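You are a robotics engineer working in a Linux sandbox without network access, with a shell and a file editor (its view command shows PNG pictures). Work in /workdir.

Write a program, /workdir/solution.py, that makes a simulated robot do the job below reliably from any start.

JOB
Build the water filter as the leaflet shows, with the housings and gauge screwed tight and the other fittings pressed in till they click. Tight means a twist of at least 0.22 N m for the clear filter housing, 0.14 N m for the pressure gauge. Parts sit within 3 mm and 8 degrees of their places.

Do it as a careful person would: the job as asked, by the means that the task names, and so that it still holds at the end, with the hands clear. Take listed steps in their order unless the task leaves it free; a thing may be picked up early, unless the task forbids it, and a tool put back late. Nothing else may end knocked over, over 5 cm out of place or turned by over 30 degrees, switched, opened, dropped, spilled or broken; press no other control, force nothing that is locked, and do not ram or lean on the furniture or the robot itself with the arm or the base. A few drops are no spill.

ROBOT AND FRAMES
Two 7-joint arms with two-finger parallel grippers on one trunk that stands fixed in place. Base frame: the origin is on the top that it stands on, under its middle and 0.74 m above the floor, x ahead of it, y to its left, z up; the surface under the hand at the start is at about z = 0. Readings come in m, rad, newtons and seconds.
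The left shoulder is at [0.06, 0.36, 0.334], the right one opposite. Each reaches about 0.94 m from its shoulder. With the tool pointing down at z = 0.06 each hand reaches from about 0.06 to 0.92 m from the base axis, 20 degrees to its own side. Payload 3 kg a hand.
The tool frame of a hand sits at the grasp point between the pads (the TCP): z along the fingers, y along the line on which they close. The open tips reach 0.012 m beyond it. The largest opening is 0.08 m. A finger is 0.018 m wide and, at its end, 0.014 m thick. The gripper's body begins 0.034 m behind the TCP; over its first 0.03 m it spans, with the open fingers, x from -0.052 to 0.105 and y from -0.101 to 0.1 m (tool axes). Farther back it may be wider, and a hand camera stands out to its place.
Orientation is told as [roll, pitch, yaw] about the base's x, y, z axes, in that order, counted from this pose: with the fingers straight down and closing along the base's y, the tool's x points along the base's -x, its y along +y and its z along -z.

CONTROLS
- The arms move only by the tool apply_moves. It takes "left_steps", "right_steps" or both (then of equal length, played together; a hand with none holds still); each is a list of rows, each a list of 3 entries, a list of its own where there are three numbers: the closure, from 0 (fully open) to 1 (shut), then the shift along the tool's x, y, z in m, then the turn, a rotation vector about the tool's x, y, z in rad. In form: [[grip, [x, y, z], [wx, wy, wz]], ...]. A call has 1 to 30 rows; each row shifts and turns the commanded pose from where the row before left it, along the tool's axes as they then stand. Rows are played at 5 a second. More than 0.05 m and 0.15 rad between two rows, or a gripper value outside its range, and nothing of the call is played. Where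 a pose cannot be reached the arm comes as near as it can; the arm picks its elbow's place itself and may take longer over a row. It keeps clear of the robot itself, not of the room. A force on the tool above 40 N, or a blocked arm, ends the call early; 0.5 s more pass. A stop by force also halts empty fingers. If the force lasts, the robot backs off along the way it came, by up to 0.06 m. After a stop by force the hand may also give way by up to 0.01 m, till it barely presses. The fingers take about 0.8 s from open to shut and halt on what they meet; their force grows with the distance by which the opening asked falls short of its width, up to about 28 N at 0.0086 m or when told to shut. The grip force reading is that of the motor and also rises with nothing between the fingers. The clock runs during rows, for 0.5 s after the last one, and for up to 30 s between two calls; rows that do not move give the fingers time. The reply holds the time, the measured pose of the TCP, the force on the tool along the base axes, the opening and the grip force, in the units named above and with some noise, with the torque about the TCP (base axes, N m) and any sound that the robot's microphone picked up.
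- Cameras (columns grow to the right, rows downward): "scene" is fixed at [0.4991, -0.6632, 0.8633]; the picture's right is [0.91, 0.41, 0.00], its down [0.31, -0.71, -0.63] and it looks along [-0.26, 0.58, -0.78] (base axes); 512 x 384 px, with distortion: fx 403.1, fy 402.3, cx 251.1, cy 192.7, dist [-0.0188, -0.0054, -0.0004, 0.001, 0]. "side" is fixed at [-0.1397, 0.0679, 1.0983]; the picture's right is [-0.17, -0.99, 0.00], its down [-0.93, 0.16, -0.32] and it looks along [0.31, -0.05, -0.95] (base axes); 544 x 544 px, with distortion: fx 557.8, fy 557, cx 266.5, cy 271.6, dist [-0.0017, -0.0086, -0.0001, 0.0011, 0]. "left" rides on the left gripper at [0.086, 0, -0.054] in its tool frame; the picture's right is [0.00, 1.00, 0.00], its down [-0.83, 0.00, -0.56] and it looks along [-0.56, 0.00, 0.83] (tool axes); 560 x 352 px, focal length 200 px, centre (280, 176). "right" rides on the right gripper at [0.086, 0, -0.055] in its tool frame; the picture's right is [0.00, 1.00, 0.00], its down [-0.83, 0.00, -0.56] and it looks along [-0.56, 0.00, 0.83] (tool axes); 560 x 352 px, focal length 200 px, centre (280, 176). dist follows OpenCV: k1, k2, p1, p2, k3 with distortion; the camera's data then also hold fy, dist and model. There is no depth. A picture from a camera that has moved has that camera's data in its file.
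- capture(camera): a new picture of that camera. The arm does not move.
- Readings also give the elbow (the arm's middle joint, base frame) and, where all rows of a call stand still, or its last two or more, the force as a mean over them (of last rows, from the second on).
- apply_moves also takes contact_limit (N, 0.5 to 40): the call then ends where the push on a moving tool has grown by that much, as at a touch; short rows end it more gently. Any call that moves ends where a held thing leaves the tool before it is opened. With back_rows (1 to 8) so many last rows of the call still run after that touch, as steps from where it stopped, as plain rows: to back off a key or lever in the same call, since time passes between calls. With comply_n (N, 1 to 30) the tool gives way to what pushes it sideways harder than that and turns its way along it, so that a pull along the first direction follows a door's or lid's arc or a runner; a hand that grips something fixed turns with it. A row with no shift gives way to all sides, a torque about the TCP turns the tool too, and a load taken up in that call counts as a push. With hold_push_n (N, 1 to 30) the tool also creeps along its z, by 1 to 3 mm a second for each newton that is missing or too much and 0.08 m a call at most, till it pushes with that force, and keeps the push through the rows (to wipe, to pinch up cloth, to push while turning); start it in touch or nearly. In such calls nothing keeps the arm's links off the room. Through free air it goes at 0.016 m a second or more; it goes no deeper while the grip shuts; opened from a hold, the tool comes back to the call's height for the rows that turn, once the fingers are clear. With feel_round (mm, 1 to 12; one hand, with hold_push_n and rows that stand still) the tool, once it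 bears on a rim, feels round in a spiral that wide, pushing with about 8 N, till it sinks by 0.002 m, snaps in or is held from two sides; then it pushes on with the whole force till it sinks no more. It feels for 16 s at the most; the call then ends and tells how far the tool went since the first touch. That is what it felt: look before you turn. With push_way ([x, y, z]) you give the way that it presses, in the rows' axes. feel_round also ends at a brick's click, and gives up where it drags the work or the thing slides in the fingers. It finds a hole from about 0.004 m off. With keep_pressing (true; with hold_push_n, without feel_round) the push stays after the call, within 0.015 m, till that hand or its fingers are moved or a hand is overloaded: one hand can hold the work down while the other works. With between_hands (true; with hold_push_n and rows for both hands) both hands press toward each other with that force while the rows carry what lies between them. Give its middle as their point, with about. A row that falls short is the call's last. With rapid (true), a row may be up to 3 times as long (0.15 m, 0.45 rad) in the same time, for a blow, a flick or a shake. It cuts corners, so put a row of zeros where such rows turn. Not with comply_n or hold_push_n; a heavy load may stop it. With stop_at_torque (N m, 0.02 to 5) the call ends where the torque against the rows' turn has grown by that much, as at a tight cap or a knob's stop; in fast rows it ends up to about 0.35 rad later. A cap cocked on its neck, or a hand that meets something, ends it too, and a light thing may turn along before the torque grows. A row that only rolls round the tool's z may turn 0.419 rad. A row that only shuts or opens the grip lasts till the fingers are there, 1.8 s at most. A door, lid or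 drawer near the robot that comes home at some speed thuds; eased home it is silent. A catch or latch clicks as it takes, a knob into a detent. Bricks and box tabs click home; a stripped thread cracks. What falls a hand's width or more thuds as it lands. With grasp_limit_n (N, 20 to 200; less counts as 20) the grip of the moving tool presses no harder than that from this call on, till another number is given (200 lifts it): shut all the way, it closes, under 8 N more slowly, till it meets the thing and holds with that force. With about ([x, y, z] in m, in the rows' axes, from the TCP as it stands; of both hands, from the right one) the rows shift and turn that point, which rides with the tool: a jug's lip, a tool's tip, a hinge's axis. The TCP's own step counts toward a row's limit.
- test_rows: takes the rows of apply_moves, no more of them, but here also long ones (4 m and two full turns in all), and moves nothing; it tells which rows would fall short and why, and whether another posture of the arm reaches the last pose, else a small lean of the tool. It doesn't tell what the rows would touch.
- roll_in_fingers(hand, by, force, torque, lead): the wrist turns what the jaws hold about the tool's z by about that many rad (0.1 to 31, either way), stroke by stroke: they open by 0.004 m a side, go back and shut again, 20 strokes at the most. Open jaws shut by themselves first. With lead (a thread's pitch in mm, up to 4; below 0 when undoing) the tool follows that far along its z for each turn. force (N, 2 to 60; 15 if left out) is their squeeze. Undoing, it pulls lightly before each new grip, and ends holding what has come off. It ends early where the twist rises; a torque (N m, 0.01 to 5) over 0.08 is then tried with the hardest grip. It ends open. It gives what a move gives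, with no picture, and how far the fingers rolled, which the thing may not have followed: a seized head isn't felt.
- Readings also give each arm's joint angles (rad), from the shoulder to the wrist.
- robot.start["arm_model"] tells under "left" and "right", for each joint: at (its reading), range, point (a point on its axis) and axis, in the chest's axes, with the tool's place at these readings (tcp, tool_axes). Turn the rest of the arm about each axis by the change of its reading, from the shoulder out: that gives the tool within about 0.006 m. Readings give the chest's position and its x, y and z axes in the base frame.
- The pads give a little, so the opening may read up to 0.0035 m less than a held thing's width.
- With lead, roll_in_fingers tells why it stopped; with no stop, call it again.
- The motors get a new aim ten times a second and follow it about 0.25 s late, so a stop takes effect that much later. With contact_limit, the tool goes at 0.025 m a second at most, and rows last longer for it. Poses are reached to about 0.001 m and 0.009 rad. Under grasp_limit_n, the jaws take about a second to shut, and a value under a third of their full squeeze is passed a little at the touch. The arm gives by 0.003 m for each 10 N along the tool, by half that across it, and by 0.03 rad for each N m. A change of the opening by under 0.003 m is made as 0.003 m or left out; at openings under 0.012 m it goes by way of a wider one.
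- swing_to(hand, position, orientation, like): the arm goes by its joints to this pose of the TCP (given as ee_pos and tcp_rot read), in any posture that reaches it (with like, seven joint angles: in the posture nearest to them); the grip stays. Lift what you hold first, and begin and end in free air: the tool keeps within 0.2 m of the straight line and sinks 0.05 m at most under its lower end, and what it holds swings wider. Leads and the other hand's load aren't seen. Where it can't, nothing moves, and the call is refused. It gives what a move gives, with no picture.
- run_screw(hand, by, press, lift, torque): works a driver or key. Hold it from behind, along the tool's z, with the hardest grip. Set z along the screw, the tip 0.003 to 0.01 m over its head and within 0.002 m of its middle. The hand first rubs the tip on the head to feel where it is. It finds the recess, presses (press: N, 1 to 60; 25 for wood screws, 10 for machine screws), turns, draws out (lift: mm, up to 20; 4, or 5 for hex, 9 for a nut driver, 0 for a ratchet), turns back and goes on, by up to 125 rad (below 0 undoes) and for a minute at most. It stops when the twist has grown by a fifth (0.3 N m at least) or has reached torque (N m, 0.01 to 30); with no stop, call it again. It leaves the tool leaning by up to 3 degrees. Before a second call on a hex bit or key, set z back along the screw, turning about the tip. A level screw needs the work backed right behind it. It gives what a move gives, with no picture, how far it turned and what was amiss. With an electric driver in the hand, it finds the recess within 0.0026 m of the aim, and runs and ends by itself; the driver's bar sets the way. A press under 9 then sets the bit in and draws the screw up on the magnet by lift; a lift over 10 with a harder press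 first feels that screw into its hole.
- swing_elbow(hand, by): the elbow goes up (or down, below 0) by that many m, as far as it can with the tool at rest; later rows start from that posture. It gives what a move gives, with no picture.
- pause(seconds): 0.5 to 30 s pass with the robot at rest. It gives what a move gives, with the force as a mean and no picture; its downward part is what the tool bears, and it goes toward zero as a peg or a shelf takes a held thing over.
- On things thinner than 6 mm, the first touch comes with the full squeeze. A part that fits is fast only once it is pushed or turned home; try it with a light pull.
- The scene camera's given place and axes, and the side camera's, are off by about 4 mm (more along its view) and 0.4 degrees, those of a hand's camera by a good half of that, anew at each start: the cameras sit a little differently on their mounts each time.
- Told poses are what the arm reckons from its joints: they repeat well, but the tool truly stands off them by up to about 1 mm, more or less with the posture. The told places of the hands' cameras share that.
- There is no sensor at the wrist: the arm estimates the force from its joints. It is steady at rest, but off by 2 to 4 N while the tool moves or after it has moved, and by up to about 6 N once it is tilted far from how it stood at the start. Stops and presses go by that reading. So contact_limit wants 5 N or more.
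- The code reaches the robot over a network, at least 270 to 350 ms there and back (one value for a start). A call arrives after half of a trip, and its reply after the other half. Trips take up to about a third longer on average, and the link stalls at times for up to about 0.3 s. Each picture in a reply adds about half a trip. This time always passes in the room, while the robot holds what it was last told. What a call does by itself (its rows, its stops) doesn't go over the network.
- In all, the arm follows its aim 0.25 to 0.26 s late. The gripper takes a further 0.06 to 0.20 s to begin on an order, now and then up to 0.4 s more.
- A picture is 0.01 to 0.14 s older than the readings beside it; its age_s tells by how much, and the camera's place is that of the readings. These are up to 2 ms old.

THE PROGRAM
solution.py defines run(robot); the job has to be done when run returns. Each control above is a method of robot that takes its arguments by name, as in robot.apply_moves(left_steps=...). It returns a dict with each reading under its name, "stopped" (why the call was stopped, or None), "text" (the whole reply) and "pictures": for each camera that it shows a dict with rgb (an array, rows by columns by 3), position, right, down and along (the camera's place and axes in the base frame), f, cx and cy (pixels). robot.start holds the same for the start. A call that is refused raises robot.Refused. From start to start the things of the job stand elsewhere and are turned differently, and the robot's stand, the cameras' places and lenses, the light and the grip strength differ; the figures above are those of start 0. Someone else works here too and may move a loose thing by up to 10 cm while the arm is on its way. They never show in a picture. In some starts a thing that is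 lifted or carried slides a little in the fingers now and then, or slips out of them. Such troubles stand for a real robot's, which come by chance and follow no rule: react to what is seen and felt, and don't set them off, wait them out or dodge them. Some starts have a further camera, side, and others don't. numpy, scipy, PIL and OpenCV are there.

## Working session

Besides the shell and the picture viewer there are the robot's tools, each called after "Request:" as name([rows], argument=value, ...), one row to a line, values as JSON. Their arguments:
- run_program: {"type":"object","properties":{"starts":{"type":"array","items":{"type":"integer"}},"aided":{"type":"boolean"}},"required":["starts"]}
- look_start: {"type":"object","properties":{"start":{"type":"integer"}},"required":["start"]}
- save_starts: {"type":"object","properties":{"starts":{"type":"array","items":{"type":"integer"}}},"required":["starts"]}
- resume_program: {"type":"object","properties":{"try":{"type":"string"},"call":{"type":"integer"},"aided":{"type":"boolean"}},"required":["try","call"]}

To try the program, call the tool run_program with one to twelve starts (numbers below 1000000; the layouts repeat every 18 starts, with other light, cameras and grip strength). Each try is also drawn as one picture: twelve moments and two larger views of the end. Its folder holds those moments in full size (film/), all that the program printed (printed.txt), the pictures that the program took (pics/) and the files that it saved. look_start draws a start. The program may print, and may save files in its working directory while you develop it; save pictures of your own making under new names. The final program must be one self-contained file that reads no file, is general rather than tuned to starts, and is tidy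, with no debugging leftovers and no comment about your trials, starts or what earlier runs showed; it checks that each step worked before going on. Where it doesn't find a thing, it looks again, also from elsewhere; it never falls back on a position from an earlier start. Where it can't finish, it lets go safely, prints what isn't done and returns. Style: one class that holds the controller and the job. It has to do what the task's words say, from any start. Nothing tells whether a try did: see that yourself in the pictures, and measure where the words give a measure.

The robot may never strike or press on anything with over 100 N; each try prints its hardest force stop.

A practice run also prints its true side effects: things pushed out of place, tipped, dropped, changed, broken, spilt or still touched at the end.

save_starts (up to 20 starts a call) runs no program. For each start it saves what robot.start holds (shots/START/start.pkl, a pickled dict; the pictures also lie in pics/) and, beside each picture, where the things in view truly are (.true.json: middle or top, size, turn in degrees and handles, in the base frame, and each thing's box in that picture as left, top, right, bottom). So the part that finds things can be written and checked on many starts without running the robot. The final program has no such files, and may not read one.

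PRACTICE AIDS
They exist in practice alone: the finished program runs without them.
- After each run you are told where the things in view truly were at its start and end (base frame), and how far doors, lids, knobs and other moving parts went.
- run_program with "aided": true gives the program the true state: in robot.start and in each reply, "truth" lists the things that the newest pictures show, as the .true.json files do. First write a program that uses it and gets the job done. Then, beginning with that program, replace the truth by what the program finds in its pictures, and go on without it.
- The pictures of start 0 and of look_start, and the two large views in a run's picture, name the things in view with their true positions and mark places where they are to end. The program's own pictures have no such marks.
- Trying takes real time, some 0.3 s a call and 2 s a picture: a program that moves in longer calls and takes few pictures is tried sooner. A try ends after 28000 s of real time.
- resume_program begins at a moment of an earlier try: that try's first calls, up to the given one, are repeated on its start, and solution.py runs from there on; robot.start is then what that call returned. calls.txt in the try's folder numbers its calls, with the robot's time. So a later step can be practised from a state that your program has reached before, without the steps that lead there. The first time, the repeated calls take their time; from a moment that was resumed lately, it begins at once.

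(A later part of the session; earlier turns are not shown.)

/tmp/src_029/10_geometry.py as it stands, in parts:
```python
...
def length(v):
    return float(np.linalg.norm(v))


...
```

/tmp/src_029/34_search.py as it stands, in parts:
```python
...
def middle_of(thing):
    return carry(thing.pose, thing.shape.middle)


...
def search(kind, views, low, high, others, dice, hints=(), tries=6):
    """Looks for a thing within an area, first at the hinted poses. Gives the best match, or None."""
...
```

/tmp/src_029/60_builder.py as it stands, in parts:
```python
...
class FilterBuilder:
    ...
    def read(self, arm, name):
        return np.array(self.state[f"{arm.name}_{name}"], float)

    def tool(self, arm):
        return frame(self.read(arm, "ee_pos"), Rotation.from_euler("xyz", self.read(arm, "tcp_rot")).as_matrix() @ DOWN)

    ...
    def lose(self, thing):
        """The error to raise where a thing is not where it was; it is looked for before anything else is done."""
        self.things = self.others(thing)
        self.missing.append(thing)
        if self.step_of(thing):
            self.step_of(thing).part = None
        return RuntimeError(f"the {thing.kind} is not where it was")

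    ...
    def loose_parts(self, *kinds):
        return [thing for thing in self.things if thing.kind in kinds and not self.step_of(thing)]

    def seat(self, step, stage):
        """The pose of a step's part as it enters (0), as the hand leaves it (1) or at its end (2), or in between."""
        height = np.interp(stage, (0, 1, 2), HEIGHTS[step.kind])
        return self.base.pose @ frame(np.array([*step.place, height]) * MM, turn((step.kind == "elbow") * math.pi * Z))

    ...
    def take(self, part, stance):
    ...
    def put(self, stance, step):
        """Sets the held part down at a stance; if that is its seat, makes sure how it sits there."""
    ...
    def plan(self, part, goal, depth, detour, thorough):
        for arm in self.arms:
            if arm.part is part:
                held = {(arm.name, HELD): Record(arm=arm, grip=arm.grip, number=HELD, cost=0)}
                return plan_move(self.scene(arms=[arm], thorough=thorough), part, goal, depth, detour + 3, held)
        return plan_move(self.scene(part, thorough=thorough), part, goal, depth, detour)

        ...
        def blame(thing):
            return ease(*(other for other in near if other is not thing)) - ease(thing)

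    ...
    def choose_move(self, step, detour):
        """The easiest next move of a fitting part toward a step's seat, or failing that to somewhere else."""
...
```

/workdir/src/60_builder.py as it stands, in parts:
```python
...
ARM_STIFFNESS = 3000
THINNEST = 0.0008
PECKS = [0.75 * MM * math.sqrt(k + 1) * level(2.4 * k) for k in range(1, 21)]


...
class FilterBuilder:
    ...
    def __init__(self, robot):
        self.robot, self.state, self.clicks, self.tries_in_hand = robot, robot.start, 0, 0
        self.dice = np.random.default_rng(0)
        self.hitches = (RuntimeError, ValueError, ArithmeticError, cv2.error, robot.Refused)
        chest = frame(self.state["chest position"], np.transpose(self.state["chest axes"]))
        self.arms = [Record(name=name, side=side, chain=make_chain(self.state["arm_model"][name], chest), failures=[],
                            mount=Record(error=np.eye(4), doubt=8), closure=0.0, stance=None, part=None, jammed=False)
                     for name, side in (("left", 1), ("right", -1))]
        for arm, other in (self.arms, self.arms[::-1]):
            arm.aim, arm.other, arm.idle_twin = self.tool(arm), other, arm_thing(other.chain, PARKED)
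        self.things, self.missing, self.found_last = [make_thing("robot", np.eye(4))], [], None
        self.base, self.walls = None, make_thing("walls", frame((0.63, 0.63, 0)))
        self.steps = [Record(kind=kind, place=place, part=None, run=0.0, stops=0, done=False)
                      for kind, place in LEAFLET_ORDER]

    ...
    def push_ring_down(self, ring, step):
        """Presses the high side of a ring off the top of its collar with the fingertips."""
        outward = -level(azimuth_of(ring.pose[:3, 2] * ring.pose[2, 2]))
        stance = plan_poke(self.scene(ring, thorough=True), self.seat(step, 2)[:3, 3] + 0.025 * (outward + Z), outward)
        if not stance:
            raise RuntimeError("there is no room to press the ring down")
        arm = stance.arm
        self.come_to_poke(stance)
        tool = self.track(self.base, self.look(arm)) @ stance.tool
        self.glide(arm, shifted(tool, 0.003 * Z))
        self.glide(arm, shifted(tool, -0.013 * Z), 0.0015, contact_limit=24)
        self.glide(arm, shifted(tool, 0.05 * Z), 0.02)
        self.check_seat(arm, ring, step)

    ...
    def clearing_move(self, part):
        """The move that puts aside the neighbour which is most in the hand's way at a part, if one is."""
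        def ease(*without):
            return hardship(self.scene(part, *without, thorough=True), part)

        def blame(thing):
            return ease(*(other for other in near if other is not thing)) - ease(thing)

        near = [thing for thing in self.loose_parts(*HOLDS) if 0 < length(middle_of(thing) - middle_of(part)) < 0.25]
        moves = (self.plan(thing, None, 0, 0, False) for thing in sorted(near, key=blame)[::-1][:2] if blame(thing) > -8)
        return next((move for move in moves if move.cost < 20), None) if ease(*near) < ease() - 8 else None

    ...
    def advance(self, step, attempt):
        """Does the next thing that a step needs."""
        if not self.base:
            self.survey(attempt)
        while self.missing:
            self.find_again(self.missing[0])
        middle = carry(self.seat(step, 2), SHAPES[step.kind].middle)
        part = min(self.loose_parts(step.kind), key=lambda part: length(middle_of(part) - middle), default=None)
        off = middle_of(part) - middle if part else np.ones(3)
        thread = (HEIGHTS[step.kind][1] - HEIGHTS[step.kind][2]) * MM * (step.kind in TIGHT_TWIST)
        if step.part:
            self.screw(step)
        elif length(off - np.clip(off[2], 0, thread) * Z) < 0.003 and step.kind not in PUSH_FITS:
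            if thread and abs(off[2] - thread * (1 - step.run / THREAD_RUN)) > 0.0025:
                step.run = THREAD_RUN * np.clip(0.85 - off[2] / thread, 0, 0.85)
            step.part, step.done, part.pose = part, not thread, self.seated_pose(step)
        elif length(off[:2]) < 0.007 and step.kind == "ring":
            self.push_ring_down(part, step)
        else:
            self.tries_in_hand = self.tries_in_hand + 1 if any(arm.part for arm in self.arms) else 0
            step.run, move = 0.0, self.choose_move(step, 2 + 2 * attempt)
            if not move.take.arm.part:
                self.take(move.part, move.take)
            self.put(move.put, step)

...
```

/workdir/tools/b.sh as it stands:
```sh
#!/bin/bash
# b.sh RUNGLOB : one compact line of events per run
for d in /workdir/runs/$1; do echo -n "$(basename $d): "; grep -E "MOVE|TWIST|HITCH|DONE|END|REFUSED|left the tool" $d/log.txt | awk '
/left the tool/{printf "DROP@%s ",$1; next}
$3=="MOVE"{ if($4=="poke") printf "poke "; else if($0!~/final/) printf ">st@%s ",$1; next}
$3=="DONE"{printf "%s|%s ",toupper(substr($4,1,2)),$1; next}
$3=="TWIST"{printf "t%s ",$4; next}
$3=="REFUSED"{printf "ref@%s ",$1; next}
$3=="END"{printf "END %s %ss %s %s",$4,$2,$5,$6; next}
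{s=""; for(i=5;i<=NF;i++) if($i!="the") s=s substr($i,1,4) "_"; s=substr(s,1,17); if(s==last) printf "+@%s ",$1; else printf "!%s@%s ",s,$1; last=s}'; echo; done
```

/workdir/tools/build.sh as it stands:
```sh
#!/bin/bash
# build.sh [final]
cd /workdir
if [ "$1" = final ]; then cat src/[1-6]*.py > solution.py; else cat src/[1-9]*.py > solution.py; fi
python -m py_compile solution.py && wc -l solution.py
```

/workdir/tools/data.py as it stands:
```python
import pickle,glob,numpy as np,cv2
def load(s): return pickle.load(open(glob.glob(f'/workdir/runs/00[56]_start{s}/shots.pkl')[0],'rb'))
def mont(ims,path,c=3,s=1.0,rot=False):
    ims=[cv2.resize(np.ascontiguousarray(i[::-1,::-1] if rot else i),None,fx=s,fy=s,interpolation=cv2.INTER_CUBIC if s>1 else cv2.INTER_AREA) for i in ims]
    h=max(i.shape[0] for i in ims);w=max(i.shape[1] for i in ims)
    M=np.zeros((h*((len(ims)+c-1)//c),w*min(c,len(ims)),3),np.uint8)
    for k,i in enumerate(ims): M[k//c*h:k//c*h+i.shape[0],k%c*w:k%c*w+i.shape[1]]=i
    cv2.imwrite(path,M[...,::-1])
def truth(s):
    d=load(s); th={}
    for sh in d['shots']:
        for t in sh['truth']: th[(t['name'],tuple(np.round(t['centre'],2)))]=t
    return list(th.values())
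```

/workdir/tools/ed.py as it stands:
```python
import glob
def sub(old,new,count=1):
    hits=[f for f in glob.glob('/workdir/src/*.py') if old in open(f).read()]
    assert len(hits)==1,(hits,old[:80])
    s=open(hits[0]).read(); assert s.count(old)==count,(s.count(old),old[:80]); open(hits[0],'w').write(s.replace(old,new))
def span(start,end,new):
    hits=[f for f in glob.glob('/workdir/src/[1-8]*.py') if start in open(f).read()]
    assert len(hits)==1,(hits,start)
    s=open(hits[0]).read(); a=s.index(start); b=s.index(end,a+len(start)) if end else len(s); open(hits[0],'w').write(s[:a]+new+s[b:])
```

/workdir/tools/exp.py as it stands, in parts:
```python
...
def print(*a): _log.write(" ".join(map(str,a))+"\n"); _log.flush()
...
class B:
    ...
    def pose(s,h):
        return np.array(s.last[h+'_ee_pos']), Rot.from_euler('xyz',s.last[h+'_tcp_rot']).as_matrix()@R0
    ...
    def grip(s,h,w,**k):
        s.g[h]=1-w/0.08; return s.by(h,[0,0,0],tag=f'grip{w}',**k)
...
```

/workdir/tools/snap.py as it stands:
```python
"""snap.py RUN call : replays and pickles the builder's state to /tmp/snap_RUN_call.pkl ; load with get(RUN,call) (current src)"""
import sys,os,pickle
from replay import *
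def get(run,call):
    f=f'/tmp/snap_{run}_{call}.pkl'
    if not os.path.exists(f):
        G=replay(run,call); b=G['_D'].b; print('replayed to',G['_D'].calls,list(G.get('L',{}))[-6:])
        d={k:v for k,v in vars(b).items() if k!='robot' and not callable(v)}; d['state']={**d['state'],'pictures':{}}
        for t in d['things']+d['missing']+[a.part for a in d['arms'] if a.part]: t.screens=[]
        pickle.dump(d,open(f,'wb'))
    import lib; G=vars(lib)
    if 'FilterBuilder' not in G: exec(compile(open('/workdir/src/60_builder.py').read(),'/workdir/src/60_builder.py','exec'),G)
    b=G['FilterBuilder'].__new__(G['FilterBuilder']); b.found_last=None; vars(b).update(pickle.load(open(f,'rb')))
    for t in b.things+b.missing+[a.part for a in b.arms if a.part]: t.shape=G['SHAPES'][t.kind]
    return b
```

```bash
cd /workdir; sed -n 1,60p src/44_ways.py; python - <<'E'
import glob,re
for d in sorted(glob.glob('/workdir/runs/02[5689]_*')):
    try: L=open(d+'/log.txt').read().split('\n')
    except: continue
    out=[];
    for l in L:
        if 'MOVE poke' in l and l.count('[')==1: out.append('P')
        elif 'ringfit' in l:
            m=re.search(r'down (\S+) hung (\S+) m(\S+).*?(err\[.*?\])? tilt \S+?(/\S+)?$',l)
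            out.append(f"{m[3]}{m[5]}")
        elif 'search ring' in l and out: out.append('S')
        elif 'DONE ring' in l:
            if out.count('P')>=2: print(d[-12:],' '.join(out)[:200])
            out=[]
E
```

```text
def plan_stroke(scene, kind, pose, dearest):
    """The stance from which an upright round part is best turned clockwise, with the `sweep` of one stroke.

    Only grips that cost no more than `dearest` are tried.
    """
    own, poses, best = relief([make_thing(kind, pose)], 2), alike_poses(kind, pose), Record(cost=np.inf)
    for grip in (Record(**{**vars(grip), "gaps": (5,)}) for grip in grips_of(kind) if grip.cost <= dearest):
        tools = poses @ grip.pose
        room, openings = hand_costs(scene.maps, own, tools, grip)
        for arm in scene.arms * bool(room.min() + 3 < best.cost):
            worst, first = reach_costs(arm.chain, tools, 0.05, scene.things, arm.idle_twin, scene.thorough)
            worst, postures = worst + room + 5 * grip.cost + failure_costs(arm, tools), first
            for count in range(1, 23):
                postures = follow(arm.chain, postures, np.roll(tools, count, 0))
                here = np.roll(room, count) + arm_costs(arm.chain, postures, scene.things, arm.idle_twin)
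                worst = np.maximum(worst, here)
                postures[worst > best.cost] = np.nan
                k = worst.argmin()
                if worst[k] + 70 / count < best.cost:
                    best = Record(arm=arm, grip=grip, tool=tools[k], posture=first[k], opening=openings[k],
                                  sweep=count * 15 * DEG, cost=worst[k] + 70 / count)
    return best


def plan_poke(scene, place, outward):
    """The easiest stance at which the shut fingertips come down on a place; a leaning edge points outward."""
    tools = []
    for spin, lean in itertools.product(range(0, 360, 20), np.radians(range(-45, 46, 15))):
        if not lean or abs(spin % 180 - 90) < 45:
            axes = turn((azimuth_of(outward) + spin * DEG) * Z) @ turn(lean * Y) @ DOWN
            tools.append(frame(place - axes @ (-0.009 * np.sign(lean), 0, 0.012), axes))
    costs = hand_costs(scene.maps, scene.maps, np.array(tools), SHUT)[0]
    stances = [Record(tool=tool, cost=cost, opening=0) for tool, cost in zip(tools, costs) if cost < np.inf]
    return min(reached(scene, stances, 0.05), default=None,
               key=lambda stance: stance.cost + 2 * length(stance.arm.aim[:3, 3] - place))


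def pushes(scene, part, way, distance, dice, count=3000):
    """Stances from which the shut fingertips can push a part one way, with their `shift` and its `result`."""
    middle, hull = middle_of(part), carry(part.pose, probes(part.kind).hull)
    rooms = [room_round(scene.things, hull + 0.004 * Z + far * way).min() for far in np.linspace(0, distance, 9)]
    distance *= (np.argmin(np.append(rooms, -1) > min(rooms[0], 0.002) - 0.0005) - 1) / 8
    low, high, maps = hull[:, 2].min(), hull[:, 2].max(), relief(scene.things + [part])
    tools = frames(middle + dice.normal(0, 0.002, (count, 3)), any_axes(count, dice))
    tips = tools[:, :3, :3] @ FINGER_POINTS.T
    tools[:, 2, 3] = low + min(0.6 * (high - low), 0.018) + dice.uniform(-0.003, 0.003, count) - tips[:, 2].min(1)
    fronts = np.where(tips[:, 2] + tools[:, 2, 3:] < high, way @ tips, 0).max(1)
    gaps, moves = dice.uniform(0.003, 0.012, count), distance * dice.uniform(0.4, 1.6, count).clip(0, 1)
    tools[:, :3, 3] += np.outer(((hull - middle) @ way).min() - fronts - gaps, way)
    shifts = np.outer(gaps + moves, way)
    costs = hand_costs(maps, maps, tools, SHUT)[0] + hand_costs(scene.maps, scene.maps, frames(shifts) @ tools, SHUT)[0]
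    costs += 200 * (distance - moves) + 3 * np.abs(np.prod(way @ tools[:, :3, :2], 1))
    return [Record(tool=tools[k], cost=costs[k], opening=0, shift=shifts[k], result=shifted(part.pose, moves[k] * way))
            for k in np.argsort(costs)[:150] if costs[k] < np.inf and moves[k] > 0.01]


def plan_push(scene, part, dice):
    """The push that best leaves a part where it is easy to take."""
025_start167 0.93/17 P 0.92/14 P 0.84/0
025_start178 0.85/18 P 0.84/15 P 0.84/0
028_start203 0.91/21 P 0.85/14 P 0.82/11 P 0.84/0
028_start205 0.89/16 P 0.79/26 0.66/26 P 0.53/23 0.52/23 P 0.84/19 P 0.85/0
028_start205 0.86/16 P 0.81/14 P 0.83/0
029_start215 0.94/15 P 0.86/12 P 0.85/0
```

```bash
cd /workdir/tools; export OMP_NUM_THREADS=1; cat > /tmp/a.py <<'E'
from snap import *
import lib,time
from lib import *
b=get('029_start208',57)
step=b.steps[0]
ring=min(b.loose_parts('ring'),key=lambda r:length(middle_of(r)-b.seat(step,2)[:3,3]))
print(middle_of(ring)*1000,b.seat(step,2)[:3,3]*1000,ring.pose[:3,2])
for th in (False,True):
  for goal in (b.seat(step,1),None):
    t=time.time(); m=b.plan(ring,goal,0,2,th)
    print(th,goal is None,m.cost,time.time()-t)
    if m.cost<np.inf: print('  ',m.take.arm.name,m.take.tool[:3,3]*1000,m.take.tool[:3,2],m.take.opening,m.take.grip.cost,m.put.tool[:3,3]*1000,m.put.final)
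E
timeout 560 python < /tmp/a.py
```

```text
replayed to 58 ['push_ring_down', 'come_to_poke', 'travel', 'set_fingers', 'play', 'call']
[381.1 -64.9  45.7] [375.2 -62.6  33.8] [ 0.4 -0.1  0.9]
False False 13.395350212711397 0.722034215927124
   left [361.  -85.9  63.6] [-0.3  0.7 -0.6] 0.013600000000000001 6.5 [358.7 -89.7  69.4] True
False True 10.787130561369626 0.899658203125
   left [361.  -85.9  63.6] [-0.3  0.7 -0.6] 0.013600000000000001 6.5 [181.   37.8  33.8] False
True False 12.155902919666758 1.1313841342926025
   left [358.3 -80.9  64.5] [-0.1  0.5 -0.8] 0.013600000000000001 6.5 [357.5 -88.6  68.5] True
True True 9.737773032115314 3.6988744735717773
   left [358.3 -80.9  64.5] [-0.1  0.5 -0.8] 0.013600000000000001 6.5 [185.6  32.9  33.9] False
```

```bash
cd /workdir/tools; cat > /tmp/a.py <<'E'
from ed import *
sub('''        """Presses the high side of a ring off the top of its collar with the fingertips."""
''','''        """Presses the high side of a ring off the top of its collar with the fingertips.

        A ring that stays up through several presses is looked at anew instead, so that it can be taken off again.
        """
        step.pokes += 1
        if step.pokes > MOST_POKES:
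            raise self.lose(ring)
''')
sub('''THINNEST = 0.0008
''','''THINNEST = 0.0008
MOST_POKES = 4
''')
sub('part=None, run=0.0, stops=0, done=False)','part=None, run=0.0, stops=0, pokes=0, done=False)')
sub('''        elif length(off[:2]) < 0.007 and step.kind == "ring":''','''        elif length(off[:2]) < 0.007 and step.kind == "ring" and step.pokes <= MOST_POKES:''')
sub('''            step.run, move = 0.0, self.choose_move(step, 2 + 2 * attempt)''','''            move, step.run, step.pokes = self.choose_move(step, 2 + 2 * attempt), 0.0, 0''')
sub('''        moves = (self.plan(thing, None, 0, 0, False) for thing in sorted(near, key=blame)[::-1][:2] if blame(thing) > -8)
''','''        worst = sorted(near, key=blame)[::-1][:2]
        moves = (self.plan(thing, None, 0, 0, False) for thing in worst if blame(thing) > -8)
''')
E
python < /tmp/a.py; cd ..; tools/build.sh; awk 'length>120{print FILENAME": "FNR}' src/[1-6]*.py
```

```text
2595 solution.py
```

Request:
resume_program(try="029_start208", call=57, aided=true)

```text
start 208: the program ran to its end; ended at 1291 s after 704 calls; force stops 0; side effects: none; picture: runs/030_start208/film.png
truly, at the start (base frame, m): filter base middle [0.288, -0.079, 0.029], turned -154.0 degrees; orange sealing ring middle [0.218, 0.297, 0.017], turned -89.0 degrees; cream sediment filter middle [0.266, -0.439, 0.054], turned 90.0 degrees; orange sealing ring middle [0.219, 0.213, 0.017], turned -89.0 degrees; black carbon filter middle [0.406, -0.382, 0.054], turned -18.0 degrees; orange sealing ring middle [0.22, 0.129, 0.017], turned -89.0 degrees; green mineral filter middle [0.364, -0.286, 0.054], turned -31.0 degrees; clear filter housing middle [0.305, 0.415, 0.028], turned -175.0 degrees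; clear filter housing middle [0.414, 0.241, 0.064], turned -177.0 degrees; clear filter housing middle [0.326, 0.098, 0.064], turned -1.0 degrees; white inlet elbow middle [0.395, 0.154, 0.016], turned 159.0 degrees; pressure gauge middle [0.238, -0.346, 0.025], turned 79.0 degrees; red flush stopper middle [0.305, 0.209, 0.021], turned 147.0 degrees; blue flow knob middle [0.188, -0.299, 0.015], turned -79.0 degrees; steel filter spout middle [0.381, -0.481, 0.089], turned -102.0 degrees; water filter leaflet middle [0.578, 0.017, 0.133], turned -94.0 degrees
truly, at the end (base frame, m): filter base middle [0.288, -0.078, 0.029], turned -154.0 degrees; orange sealing ring middle [0.298, -0.1, 0.036], turned 15.0 degrees; cream sediment filter middle [0.266, -0.439, 0.054], turned 90.0 degrees; orange sealing ring middle [0.375, -0.063, 0.036], turned -27.0 degrees; black carbon filter middle [0.406, -0.382, 0.054], turned -18.0 degrees; orange sealing ring middle [0.376, -0.063, 0.04], turned 12.0 degrees; green mineral filter middle [0.364, -0.286, 0.054], turned -31.0 degrees; clear filter housing middle [0.305, 0.415, 0.028], turned -175.0 degrees; clear filter housing middle [0.417, 0.242, 0.064], turned -177.0 degrees; clear filter housing middle [0.329, 0.098, 0.064], turned 0.0 degrees; white inlet elbow middle [0.398, 0.154, 0.016], turned 160.0 degrees; pressure gauge middle [0.238, -0.346, 0.025], turned 79.0 degrees; red flush stopper middle [0.308, 0.21, 0.021], turned 147.0 degrees; blue flow knob middle [0.188, -0.299, 0.015], turned -79.0 degrees; steel filter spout middle [0.381, -0.481, 0.089], turned -102.0 degrees
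Not done: ring, cream, black, green, housing, housing, housing, elbow, gauge, stopper, knob, spout (the ring is nowhere to be seen).
```

```bash
cd /workdir; tools/b.sh "030*"; grep -E "ring|MOVE|DONE" runs/030_start208/log.txt | cut -c1-200 | head -90
```

```text
030_start208: poke poke !ring_is_not_wher_@47 poke poke +@75 poke poke poke RI|139 RI|164 poke +@170 +@291 >st@354 +@359 >st@471 !fing_did_not_get_@480 +@623 !ring_is_nowh_to_b@703 END 2 1291.0s cpu119 real1322
  28  156.2   search ring s1.25 f0.85 [216.9 297.2 19.0] err[-1.1 0.2 2.0] tilt 0.8/0
  28  156.2   search ring s1.31 f0.92 [219.9 129.3 19.7] err[-0.1 0.3 2.7] tilt 1.9/0
  28  156.2   search ring s0.77 f0.51 [225.5 121.7 36.0] err[5.5 -7.3 19.0] tilt 122.5/0
  28  156.2   search ring s1.10 f0.76 [381.2 -64.4 48.3] err[-0.8 0.6 0.3] tilt 159.2/22
  28  156.2 MOVE poke right [352.7 -52.2 71.0] tilt0 op0 c0.1
  37  189.5     ringfit down 0.72 hung 1.19 m0.59 [376.5 -61.5 36.0] err[-3.5 2.5 -12.0] tilt 0.0/22
  37  189.5 MOVE poke right [388.6 -39.7 71.0] tilt0 op0 c0.1
  47  203.0     ringfit down 0.66 hung 0.95 m0.44 [376.8 -61.5 36.0] err[-2.2 -1.5 -12.0] tilt 0.0/25
  47  203.0 HITCH RuntimeError the ring is not where it was 
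  57  218.4   search ring s0.95 f0.66 [378.9 -60.2 47.6] err[-0.1 -0.2 -0.4] tilt 24.7/25
  57  218.4 MOVE poke left [357.2 -77.3 71.0] tilt0 op0 c0.1
  65  232.4     ringfit down 0.93 hung 1.36 m0.81 [375.9 -63.6 36.0] err[-3.1 -2.6 -12.0] tilt 0.0/24
  65  232.4 MOVE poke left [388.3 -85.3 71.0] tilt0 op0 c0.1
  75  245.4     ringfit down 1.18 hung 1.49 m0.83 [376.1 -63.8 36.1] err[-1.9 -0.8 -9.9] tilt 0.0/21
  75  245.4 HITCH RuntimeError the ring is not where it was 
  84  257.3   search ring s0.96 f0.68 [377.5 -62.5 46.7] err[-0.5 0.5 0.7] tilt 160.8/21
  84  257.3 MOVE ring right [193.7 133.8 26.4] tilt15 op14 c3.9 -> right [378.3 -90.0 66.5] tilt15 op10 c2.8 final w4 z11 gc0.0 cpu24 real246
  97  283.6     prior ring [376.2 -63.2 147.0] err[-0.8 0.8 -2.0] tilt 0.0/3
  97  283.6     held ring s1.02 f0.73 [376.8 -63.3 148.6] err[-0.2 0.7 -0.4] tilt 2.0/3
  97  283.6     fit check_neighbours ring s1.05 f0.79 d[0.3 0.1 0.4] [377.8 -62.4 44.8] err[-0.2 0.6 -1.2] tilt 160.8/21
  99  285.5     prior ring [375.3 -62.6 69.8] err[-0.7 0.4 -2.2] tilt 1.9/2
  99  285.5     held ring s1.09 f0.76 [375.7 -62.7 70.5] err[-0.3 0.3 -1.5] tilt 1.8/2
 103  291.2     ringfit down 0.65 hung 1.06 m0.46 [375.9 -62.7 35.9] err[-2.1 0.3 -11.1] tilt 0.0/22
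 103  291.2 MOVE poke right [375.9 -87.7 70.9] tilt0 op0 c0.1
 113  306.0     ringfit down 0.67 hung 1.05 m0.47 [376.3 -61.0 35.9] err[-0.7 2.0 -10.1] tilt 0.0/20
 113  306.0 MOVE poke right [354.7 -48.2 70.9] tilt0 op0 c0.1
 123  318.5     ringfit down 0.68 hung 1.24 m0.53 [376.7 -61.8 36.0] err[0.7 1.2 -10.0] tilt 0.0/13
 123  318.5 MOVE poke right [351.7 -62.2 71.0] tilt0 op0 c0.1
 133  331.5     ringfit down 1.30 hung 1.17 m0.66 [376.1 -61.9 35.9] err[0.1 1.1 -0.1] tilt 0.0/0
 139  341.0     ringfit down 1.27 hung 1.08 m0.64 [375.9 -62.2 35.9] err[-0.1 0.8 -0.1] tilt 0.1/0
 139  341.0 DONE ring 
 139  341.0 MOVE ring right [219.0 323.7 30.4] tilt45 op14 c2.4 -> right [272.7 -103.7 70.4] tilt45 op10 c2.2 final w4 z15 gc4.5 cpu26 real339
 152  362.9     prior ring [299.3 -99.2 147.0] err[0.3 -0.2 1.0] tilt 0.1/0
 152  362.9     held ring s1.17 f0.86 [299.4 -98.1 147.8] err[0.4 0.9 1.8] tilt 0.0/0
 154  364.9     prior ring [298.1 -99.9 70.3] err[-0.9 0.1 0.3] tilt 0.1/0
 154  364.9     held ring s1.32 f0.93 [298.5 -99.0 71.7] err[-0.5 1.0 1.7] tilt 0.1/0
 158  370.6     ringfit down 1.56 hung 1.57 m0.76 [298.9 -98.9 35.8] err[0.9 1.1 -0.2] tilt 0.0/0
 164  381.2     ringfit down 1.40 hung 1.21 m0.69 [298.8 -99.0 35.8] err[0.8 1.0 -0.2] tilt 0.0/0
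 164  381.2 DONE ring 
 164  381.2 MOVE poke left [337.8 -93.4 63.1] tilt15 op0 c31.1 [17.1 12.7 0.0] [386.4 -56.4 46.3]
 170  398.1 HITCH RuntimeError the ring is not where it was 
 179  409.9   search ring s0.55 f0.39 [378.5 -61.5 56.3] err[2.5 1.5 16.3] tilt 156.9/0
 183  415.1   search ring s0.57 f0.41 [466.5 -126.9 23.7] err[90.5 -63.9 -12.3] tilt 108.9/0
 194  431.3   search ring s0.64 f0.48 [434.6 -54.0 75.5] err[58.6 9.0 35.5] tilt 121.4/0
 203  446.6   search ring s0.54 f0.38 [293.5 -99.7 55.9] err[-4.5 0.3 19.9] tilt 160.8/0
 207  453.3   search ring s0.59 f0.40 [374.1 -69.1 54.3] err[-1.9 -6.1 14.3] tilt 143.1/0
 219  474.0   search ring s0.55 f0.49 [402.2 -102.6 31.5] err[26.2 -39.6 -4.5] tilt 84.9/0
 224  480.9   search ring s0.72 f0.52 [376.6 -69.2 56.2] err[0.6 -6.2 16.2] tilt 36.8/0
 235  496.2   search ring s0.51 f0.38 [379.1 -67.2 55.1] err[3.1 -4.2 15.1] tilt 21.4/0
 240  503.9   search ring s0.70 f0.50 [376.7 -68.3 54.7] err[0.7 -5.3 14.7] tilt 32.7/0
 251  521.1   search ring s0.51 f0.38 [377.0 -60.6 55.7] err[1.0 2.4 15.7] tilt 15.9/0
 257  535.5   search ring s0.71 f0.52 [376.6 -68.6 54.8] err[0.6 -5.6 14.8] tilt 146.0/0
 269  556.7   search ring s0.53 f0.44 [399.3 -71.2 73.9] err[23.3 -8.2 33.9] tilt 121.1/0
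 275  567.4   search ring s0.60 f0.42 [377.1 -70.0 56.3] err[1.1 -7.0 16.3] tilt 134.8/0
 287  586.7   search ring s0.52 f0.40 [409.5 -100.5 46.2] err[33.5 -37.5 6.2] tilt 97.0/0
 287  586.7 MOVE ring left [440.6 -81.0 82.7] tilt14 op14 c0.2 -> left [236.4 -114.4 67.1] tilt45 op10 c7.1 final w4 z12 gc0.0 cpu47 real597
 291  595.0     fit approach ring s0.57 f0.47 d[0.5 0.2 0.0] [447.1 -48.8 75.5] err[71.1 14.2 35.5] tilt 121.1/0
 291  595.0 HITCH RuntimeError the ring is not where it was 
 299  607.1   search ring s0.60 f0.44 [479.2 25.7 27.8] err[103.2 88.7 -8.2] tilt 81.8/0
 312  628.8   search ring s0.68 f0.57 [497.6 49.3 45.6] err[121.6 112.3 5.6] tilt 94.6/0
 318  639.5   search ring s0.53 f0.38 [303.7 -94.0 54.5] err[5.7 6.0 18.5] tilt 133.0/0
 323  649.5   search ring s0.66 f0.47 [374.3 -63.5 56.1] err[-1.7 -0.5 16.1] tilt 164.6/0
 335  669.2   search ring s0.46 f0.34 [363.9 -74.0 62.9] err[-12.1 -11.0 22.9] tilt 64.1/0
 342  681.4   search ring s0.61 f0.46 [299.4 -96.6 56.3] err[1.4 3.4 20.3] tilt 153.2/0
 354  699.6   search ring s0.59 f0.41 [370.6 -69.0 53.8] err[-5.4 -6.0 13.8] tilt 0.9/0
 354  699.6 MOVE ring right [490.5 33.8 69.0] tilt35 op21 c9.4 -> right [526.7 -305.5 49.3] tilt40 op27 c12.6  w6 z-4 gc13.8 cpu61 real710
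 359  714.5     fit approach ring s0.33 f0.29 d[0.3 -0.3 0.0] [485.9 43.0 43.2] err[109.9 106.0 3.2] tilt 94.8/0
 359  714.5 HITCH RuntimeError the ring is not where it was 
 366  727.8   search ring s0.62 f0.46 [374.9 -61.1 58.6] err[-1.1 1.9 18.6] tilt 161.5/0
 377  743.4   search ring s0.51 f0.44 [379.1 -73.9 60.3] err[3.1 -10.9 20.3] tilt 138.1/0
 382  750.5   search ring s0.53 f0.36 [466.0 -50.1 27.6] err[90.0 12.9 -8.4] tilt 64.0/0
 387  758.3   search ring s0.55 f0.43 [482.4 -68.1 25.7] err[106.4 -5.1 -10.3] tilt 105.8/0
 399  775.5   search ring s0.52 f0.45 [435.6 -85.3 69.9] err[59.6 -22.3 29.9] tilt 58.1/0
 406  787.2   search ring s0.53 f0.39 [478.1 103.8 25.1] err[102.1 166.8 -10.9] tilt 107.5/0
 410  794.0   search ring s0.65 f0.53 [475.9 42.1 26.5] err[99.9 105.1 -9.5] tilt 68.5/0
 421  809.2   search ring s0.64 f0.55 [484.6 -19.3 33.2] err[108.6 43.7 -2.8] tilt 80.4/0
 426  817.9   search ring s0.82 f0.67 [480.6 108.2 26.4] err[104.6 171.2 -9.6] tilt 110.4/0
 438  837.3   search ring s0.48 f0.40 [483.4 75.2 26.6] err[107.4 138.2 -9.4] tilt 84.5/0
 443  844.5   search ring s0.63 f0.44 [374.3 -62.0 56.1] err[-1.7 1.0 16.1] tilt 17.5/0
 454  858.8   search ring s0.53 f0.40 [306.2 -108.5 60.7] err[8.2 -8.5 24.7] tilt 137.8/0
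 459  867.0   search ring s0.80 f0.68 [477.7 41.8 23.0] err[101.7 104.8 -13.0] tilt 111.0/0
 471  885.0   search ring s0.67 f0.57 [486.9 14.9 31.3] err[110.9 77.9 -4.7] tilt 79.8/0
 471  885.0 MOVE ring right [481.3 -4.3 53.1] tilt29 op30 c7.9 -> right [532.3 -304.8 33.1] tilt33 op30 c8.8  w5 z8 gc12.9 cpu82 real903
 477  896.9     fit approach ring s0.83 f0.71 d[-0.5 -0.2 0.0] [485.9 7.6 35.0] err[109.9 70.6 -1.0] tilt 81.4/0
 480  904.1 HITCH RuntimeError the fingers did not get the ring 
 488  919.8   search ring s0.58 f0.47 [473.3 9.5 41.8] err[97.3 72.5 1.8] tilt 62.1/0
 501  940.3   search ring s0.56 f0.43 [491.8 58.9 26.3] err[115.8 121.9 -9.7] tilt 74.9/0
 507  950.5   search ring s0.58 f0.43 [472.4 31.0 24.6] err[96.4 94.0 -11.4] tilt 61.8/0
 519  969.8   search ring s0.65 f0.49 [383.1 -61.9 55.1] err[7.1 1.1 15.1] tilt 139.1/0
 525  979.0   search ring s0.56 f0.40 [477.3 101.3 25.1] err[101.3 164.3 -10.9] tilt 109.2/0
```

```bash
cd /workdir; grep -n -A14 "^def room_round\|^def probes\|^def clearance\|^def skin" src/*.py | cut -d- -f3- | cut -c1-140; sed -n 60,160p src/44_ways.py; cat tools/t_mix.py
```

```text
src/10_geometry.py:225:def clearance(shape, points):
    """Signed distances to a shape from points in its frame."""
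    nearest = np.full(len(points), np.inf)
    if shape.rods:
        rise = points @ shape.axis.T - np.sum(shape.start * shape.axis, 1)
        square = np.sum(points ** 2, 1)[:, None] - 2 * points @ shape.start.T + np.sum(shape.start ** 2, 1)
        aside = np.sqrt(np.abs(square - rise ** 2))
        radial = np.maximum(aside - shape.radius, np.where(shape.bore > 0, shape.bore, -1) - aside)
        axial = np.abs(rise - shape.height / 2) - shape.height / 2
        outside = np.hypot(np.maximum(radial, 0), np.maximum(axial, 0))
        nearest = (outside + np.minimum(np.maximum(radial, axial), 0)).min(1)
    for box in shape.blocks:
        over = np.abs(local(box.pose, points)) - box.half
        outside = np.sqrt(np.sum(np.maximum(over, 0) ** 2, 1))
        nearest = np.minimum(nearest, outside + np.minimum(over.max(1), 0))

src/10_geometry.py:243:def skin(shape, count):
    """About `count` points spread over a shape's open faces, with their normals, areas and colours."""
    faces = []
    for r in shape.rods:
        faces += [(r, 0, 2 * math.pi * r.radius * r.height)]
        faces += [(r, end, math.pi * (r.radius ** 2 - r.bore ** 2)) for end in (-1, 1)]
    for b in shape.blocks:
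        faces += [(b, way, 4 * np.prod(b.half) / abs(b.half @ way)) for way in (X, Y, Z, -X, -Y, -Z)]
    total, rows = sum(area for _, _, area in faces), []
    for index, (solid, way, area) in enumerate(faces):
        number = max(2, round(count * area / total))
        u, v = (np.arange(number)[:, None] + 0.5) / number, (np.arange(number)[:, None] + index / 3) * 0.618034 % 1
        if np.ndim(way):
            first, second = np.roll(way, 1), np.roll(way, 2)
            normals, points = np.tile(way, (number, 1)), (way + (2 * u - 1) * first + (2 * v - 1) * second) * solid.half

src/34_search.py:26:def probes(kind):
    """A few points of a thing's faces, edges and axes, enough to rate many poses quickly."""
    shape = SHAPES[kind]
    faces = skin(shape, 400)
    colours, picks, weights = np.array(faces.colours), [], []
    for colour in sorted(set(faces.colours) - {None}):
        own = np.flatnonzero(colours == colour)
        share = len(own) / len(colours)
        chosen = own[np.unique(np.linspace(0, len(own) - 1, 8 + int(90 * share)).astype(int))]
        picks += list(chosen)
        weights += [(share + 0.18) / len(chosen)] * len(chosen)
    main = "white" if kind == "gauge" else max(set(colours[picks]), key=list(colours).count)
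    stride = 1 + (len(shape.points) + 2 * len(shape.side_rod)) // 110
    rims, side_rod = shape.points[::stride], shape.side_rod[::stride]
    ways = np.array([way for way in itertools.product((-1, 0, 1), repeat=3) if any(way)])

src/34_search.py:296:def room_round(things, points, enough=0.03):
    """Distances from points to the nearest of the things, as far as they are under `enough`."""
    room = np.full(len(points), enough)
    for thing in things:
        own = local(thing.pose, points)
        near = np.flatnonzero(np.all(np.abs(own - thing.shape.middle) < thing.shape.half + enough, 1))
        if len(near):
            room[near] = np.minimum(room[near], clearance(thing.shape, own[near]))
    return room


def best_views(views, place, count):
    def remoteness(view):
        return length(camera_pose(view)[:3, 3] - place) + (not in_sight(view, place[None])[0])

    """The push that best leaves a part where it is easy to take."""
    best, heading = Record(cost=np.inf), azimuth_of(part.pose[:3, 2])
    for angle, distance in itertools.product(range(0, 360, 30), (0.036, 0.072)):
        stances = pushes(scene, part, level(heading + angle * DEG), distance, dice)
        push = min(reached(scene, stances, 0.05), key=lambda push: push.cost, default=None)
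        if push:
            push.cost = 0.2 * push.cost + 20 * distance + hardship(scene, make_thing(part.kind, push.result))
            best = min(best, push, key=lambda push: push.cost)
    return best


def lookout(eye, heading, dip):
    """The tool pose at which the hand's camera looks from a point along a heading, dipped by so many degrees."""
    axes = turn(heading * DEG * Z) @ turn((dip - 56) * DEG * Y) @ DOWN
    return frame(eye - axes @ CAMERA_PLACE, axes)


def lookouts(scene, place, dips, distance):
    """Stances of the best placed arm from which its camera sees a place, from about a distance or farther off."""
    eyes = [((distance + extra) * (math.sin(dip * DEG) * Z - math.cos(dip * DEG) * level(heading * DEG)
                                   + aside * level((heading + 90) * DEG)) + (*place[:2], 0.03), heading, dip, extra)
            for heading, dip, aside, extra in itertools.product(range(0, 360, 30), dips, (-0.36, 0, 0.36), (0, 0.06))]
    tools, choices = np.array([lookout(*eye[:3]) for eye in eyes]), []
    room = crowding(scene.maps, tools, np.vstack([HAND_POINTS, finger_points(0.08)]), [(10, np.inf)], lambda _: 0.02)
    room += [40 * extra + 5 * np.any(room_round(scene.things, np.linspace(place, eye, 30)[4:]) < 0.008)
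             for eye, _, _, extra in eyes]
    for arm in scene.arms:
        costs, postures = reach_costs(arm.chain, tools, 0, scene.things, arm.idle_twin)
        costs += room + failure_costs(arm, tools)
        choices.append([Record(arm=arm, tool=tools[k], posture=postures[k], cost=costs[k], opening=0.08, eye=eyes[k][0])
                        for k in np.flatnonzero(np.isfinite(costs))])
    return max(choices, key=lambda stances: sum(math.exp(-stance.cost) for stance in stances))


# ------------------------------------------------------------------- ways

PARKED = np.array([-0.25, -0.6, 0, 2.35, 0, 1.25, 0])
# What it costs that a way is tight at one of its ends; in between it may not be.
TIGHT = 40
WAY_MARGINS = ((0, np.inf), (3, TIGHT), (6, 6), (10, 3))


def ladder(chain, end, points, things, idle, slant=0.0):
    """Rungs up from a stance, as far as the arm gets, each with the cost of leaving or arriving there.

    The ladder may slant away from the shoulder.
    """
    rungs, posture, lowest = [], end.posture, carry(end.tool, points)[:, 2].min()
    least_room = min(-0.015, arm_room(chain, posture, things, idle)[0])
    for height in 0.03 * np.arange(12):
        tool = shifted(end.tool, height * (Z + slant * level(azimuth_of(end.tool[:3, 3] - chain.shoulder))))
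        if height:
            posture = follow(chain, posture, tool, 4)[0]
            if np.isnan(posture[0]) or arm_room(chain, posture, things, idle)[0] < least_room:
                break
        rungs.append(Record(tool=tool, posture=posture, cost=10 * height + 60 * max(0, 0.135 - lowest - height)))
    return rungs


def joint_line(start, end, step):
    return np.linspace(start, end, 2 + int(length(end - start) / step))


def plan_way(scene, chain, start, goal, points, idle, dice):
    """The way between two stances for a hand made of the points: up, by the joints to above the goal, and down."""
    def tightness(tools):
        return crowding(scene.maps, tools, points, WAY_MARGINS, lambda cells: 1.5 * CELL * cells)

    def swing_cost(start, end, leaving=False):
        postures = joint_line(start, end, 0.04)
        tools = joint_frames(chain, postures)[:, 7]
        room = arm_room(chain, postures, scene.things, idle)
        if room.min() < min(-0.02, room[0] - 0.002 if leaving else 0):
            return np.inf
        costs = tightness(tools)
        costs[:3] = costs[:3].clip(0, 2 * TIGHT if leaving else np.inf)
        costs[3:-3][costs[3:-3] > TIGHT] = np.inf
        return costs.max() + 2 * math.exp(-room.min() / 0.02) + length(end - start)

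    ups, downs = (ladder(chain, end, points, scene.things, idle) for end in (start, goal))
    if len(ups) < 4:
        ups += itertools.takewhile(lambda up: tightness(up.tool[None])[0] < TIGHT,
                                   ladder(chain, start, points, scene.things, idle, 0.3)[1:])
    best = Record(cost=np.inf)
    for up, down in sorted(itertools.product(ups, downs), key=lambda pair: pair[0].cost + pair[1].cost):
        if up.cost + down.cost + length(up.posture - down.posture) + 0.5 < best.cost:
            way = Record(rungs=[up, down], cost=up.cost + down.cost + swing_cost(up.posture, down.posture, True))
            best = min(best, way, key=lambda way: way.cost)
    middle = (start.posture + goal.posture) / 2
    vias = [np.array([heading, lean, 0, 1.9 - 0.75 * lean, 0, 1.25, middle[6]])
            for heading, lean in itertools.product((-0.8, -0.25, 0.25, 0.8), (-0.6, -0.1))]
    vias += list(dice.normal(middle, 0.45, (300, 7)).clip(chain.low, chain.high - 0.1))
    for count, posture in enumerate(vias if best.cost > 9 + length(start.posture - goal.posture) else ()):
        if (count < 8 or best.cost > TIGHT) and swing_cost(posture, posture) < TIGHT:
            via = Record(posture=posture, tool=joint_frames(chain, posture)[0, 7])
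            out = [up.cost + swing_cost(up.posture, posture, True) for up in ups]
            back = [down.cost + swing_cost(down.posture, posture) for down in downs]
            way = Record(rungs=[ups[np.argmin(out)], via, downs[np.argmin(back)]], cost=min(out) + min(back) + 1)
            best = min(best, way, key=lambda way: way.cost)
    return best
"""t_mix.py seeds : whole job by planner + ways on made-up layouts (kinematic stub)"""
import sys,time,lib
from t_drop import *
def layout(seed):
    d=np.random.default_rng(seed); s=int(d.integers(18)); _,T=setup(s); walls=T.pop(); robot=T.pop()
    ox=round((walls.pose[0,3]-.632)/.05)*.05; g=[t for t in T if t.kind=='grey board'][0]; gx=.265+ox; gy=round((g.pose[1,3]-.025)/.05)*.05+.025
    F=[t for t in T if t.kind in FURNITURE[1:]]; T=[robot]+F
    def fits(t,gap,flat=True):
        H=relief(T+[walls],gap)[gap]; pts=carry(t.pose,np.vstack([probes(t.kind).hull,t.shape.points])); h=H[tuple(cells_of(pts).T)]
        return h.max() if h.max()<(.001 if t.kind=='base' else .009) and (np.ptp(h)<.001 or not flat) else None
    while 1:
        yaw=d.choice([0,180,0,180,90,-90])+d.normal(0,14); t=make_thing('base',frame((gx-.035+d.normal(0,.025),gy-.31+d.normal(0,.018),0),turn(yaw*DEG*Z)))
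        if fits(t,1) is not None: T.insert(1,t); break
    B={t.kind[0]:t for t in F if 'board' in t.kind}; T+=[t for t in setup(s)[1] if t.kind in('ring','spout')]
    for kind in ['housing']*3+['cream','black','green','elbow','stopper','gauge','knob']:
        lie=d.random()<{'housing':.35,'elbow':1,'stopper':.15,'gauge':.12,'knob':.15}.get(kind,.1); P=B['g' if kind in lib.GREY_BOARD_PARTS else 'b'].pose
        for k in range(999):
            R=rest_axes(kind,d) if lie else turn(d.uniform(0,7)*Z)
            if kind=='housing' and R[2,2]<-.5: continue
            p=carry(P,d.uniform(-1,1,3)*(.12+.07*(lie and SHAPES[kind].reach>.04)))*(1,1,0); t=make_thing(kind,frame(p-R@SHAPES[kind].middle*(1,1,0),R)); h=fits(t,2)
            if h is not None: t.pose=shifted(t.pose,(h-foot_of(kind,t.pose))*Z); T.append(t); break
    return s,T,walls
class Stub:
    class Refused(Exception): pass
    def __init__(s,start): s.start={**start,'pictures':{},'text':'','stopped':None}
    def to(s,h,q,op=None):
        T=joint_frames(s.b.arms[h=='right'].chain,q)[0,7]; r=s.start=dict(s.start); r[h+'_joint angles']=q; r[h+'_ee_pos']=T[:3,3]; r[h+'_tcp_rot']=roll_pitch_yaw(T[:3,:3]@DOWN); r['text']=''
        if op is not None: a=s.b.arms[h=='right']; r[h+'_opening']=max(op,a.grip.width if a.part else 0)
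        return r
    def swing_to(s,hand,like,**k): return s.to(hand,np.array(like))
    def apply_moves(s,**k):
        h='left' if 'left_steps' in k else 'right'; c=s.b.arms[h=='right'].chain; q=np.array(s.start[h+'_joint angles']); T=joint_frames(c,q)[0,7]
        for g,a,w in k[h+'_steps']:
            T=T@frame(a,turn(w)); n=follow(Record(**{**vars(c),'low':c.low-.06,'high':c.high+.06}),q,T,5)[0]
            if np.isnan(n[0]): return {**s.to(h,q),'text':'out of reach'}
            q=n
        return s.to(h,q,.08*(1-g))
class Sim(FB):
    def at(b,st): b.travel(st); b.glide(st.arm,st.tool)
    def take(b,part,st):
        b.at(st); a=st.arm; a.part,a.grip,b.things=part,Record(**vars(st.grip)),b.others(part); b.play(a,[0]); b.glide(a,shifted(a.aim,.024*Z)); b.line+='A'*st.grip.unsure
    def put(b,st,step):
        b.at(st); part=st.arm.part; part.pose=st.part
        if not st.depth and not st.final: part.pose=shifted(part.pose,-Z*((foot_of(part.kind,part.pose)+.0005)%.008-.0005))
        if st.final: step.part,step.done=part,part.kind not in lib.TIGHT_TWIST; part.pose=b.seated_pose(step)
        else: b.line+='>' if step and part.kind==step.kind else '(%s)'%part.kind[:2]
        b.let_go(st.arm,st.opening)
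    def approach(b,part,st): b.at(st); step=b.step_of(part); step.done,step.run=True,lib.THREAD_RUN; part.pose=b.seated_pose(step); b.line+='s%.0f'%(st.sweep/DEG) if st.sweep<1.5 else ''; raise RuntimeError('')
    def find_again(b,t): b.missing=[m for m in b.missing if m is not t]; b.things.append(t); b.found_last=t
    def advance(b,step,n):
        b.line+=' '+step.kind[:2]+':' if not n else ''
        try: FB.advance(b,step,n)
        except RuntimeError as e:
            b.line+='' if not str(e) else 'n' if 'where it was' in str(e) else 'w' if 'free way' in str(e) else 'j' if 'through' in str(e) else '[%s]'%str(e)[9:24]
            if n>28: raise LookupError(e)
            raise
def make(seed):
    s,T,walls=layout(seed); r=Stub(load(s)['start']); b=r.b=Sim(r); b.things,b.walls,b.base,b.line=T,walls,T[1],''
    for a in b.arms: b.state=r.to(a.name,PARKED); a.aim=b.tool(a)
    return b
if __name__=='__main__':
  import re
  for seed in eval(sys.argv[1]):
    b=make(seed); t0=time.time()
    for step in b.steps:
        try: b.complete(step)
        except LookupError as e:
            b.line+='XXXX'; p=([a.part for a in b.arms if a.part]+b.loose_parts(step.kind)+b.missing+[step.part])[0]; b.things=b.others(p)+[p]; b.missing=[]; step.part=p; step.run=lib.THREAD_RUN; p.pose=b.seated_pose(step)
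            for a in b.arms: a.part=None; b.state=b.robot.to(a.name,PARKED); a.aim=b.tool(a)
    print(seed,(b.base.pose[:2,3]*1000).round().astype(int),round(azimuth_of(b.base.pose[:3,0])/DEG),re.sub(r' (..:|el:>)(?= |$)','',b.line),'%.0fs'%(time.time()-t0),flush=True)
```

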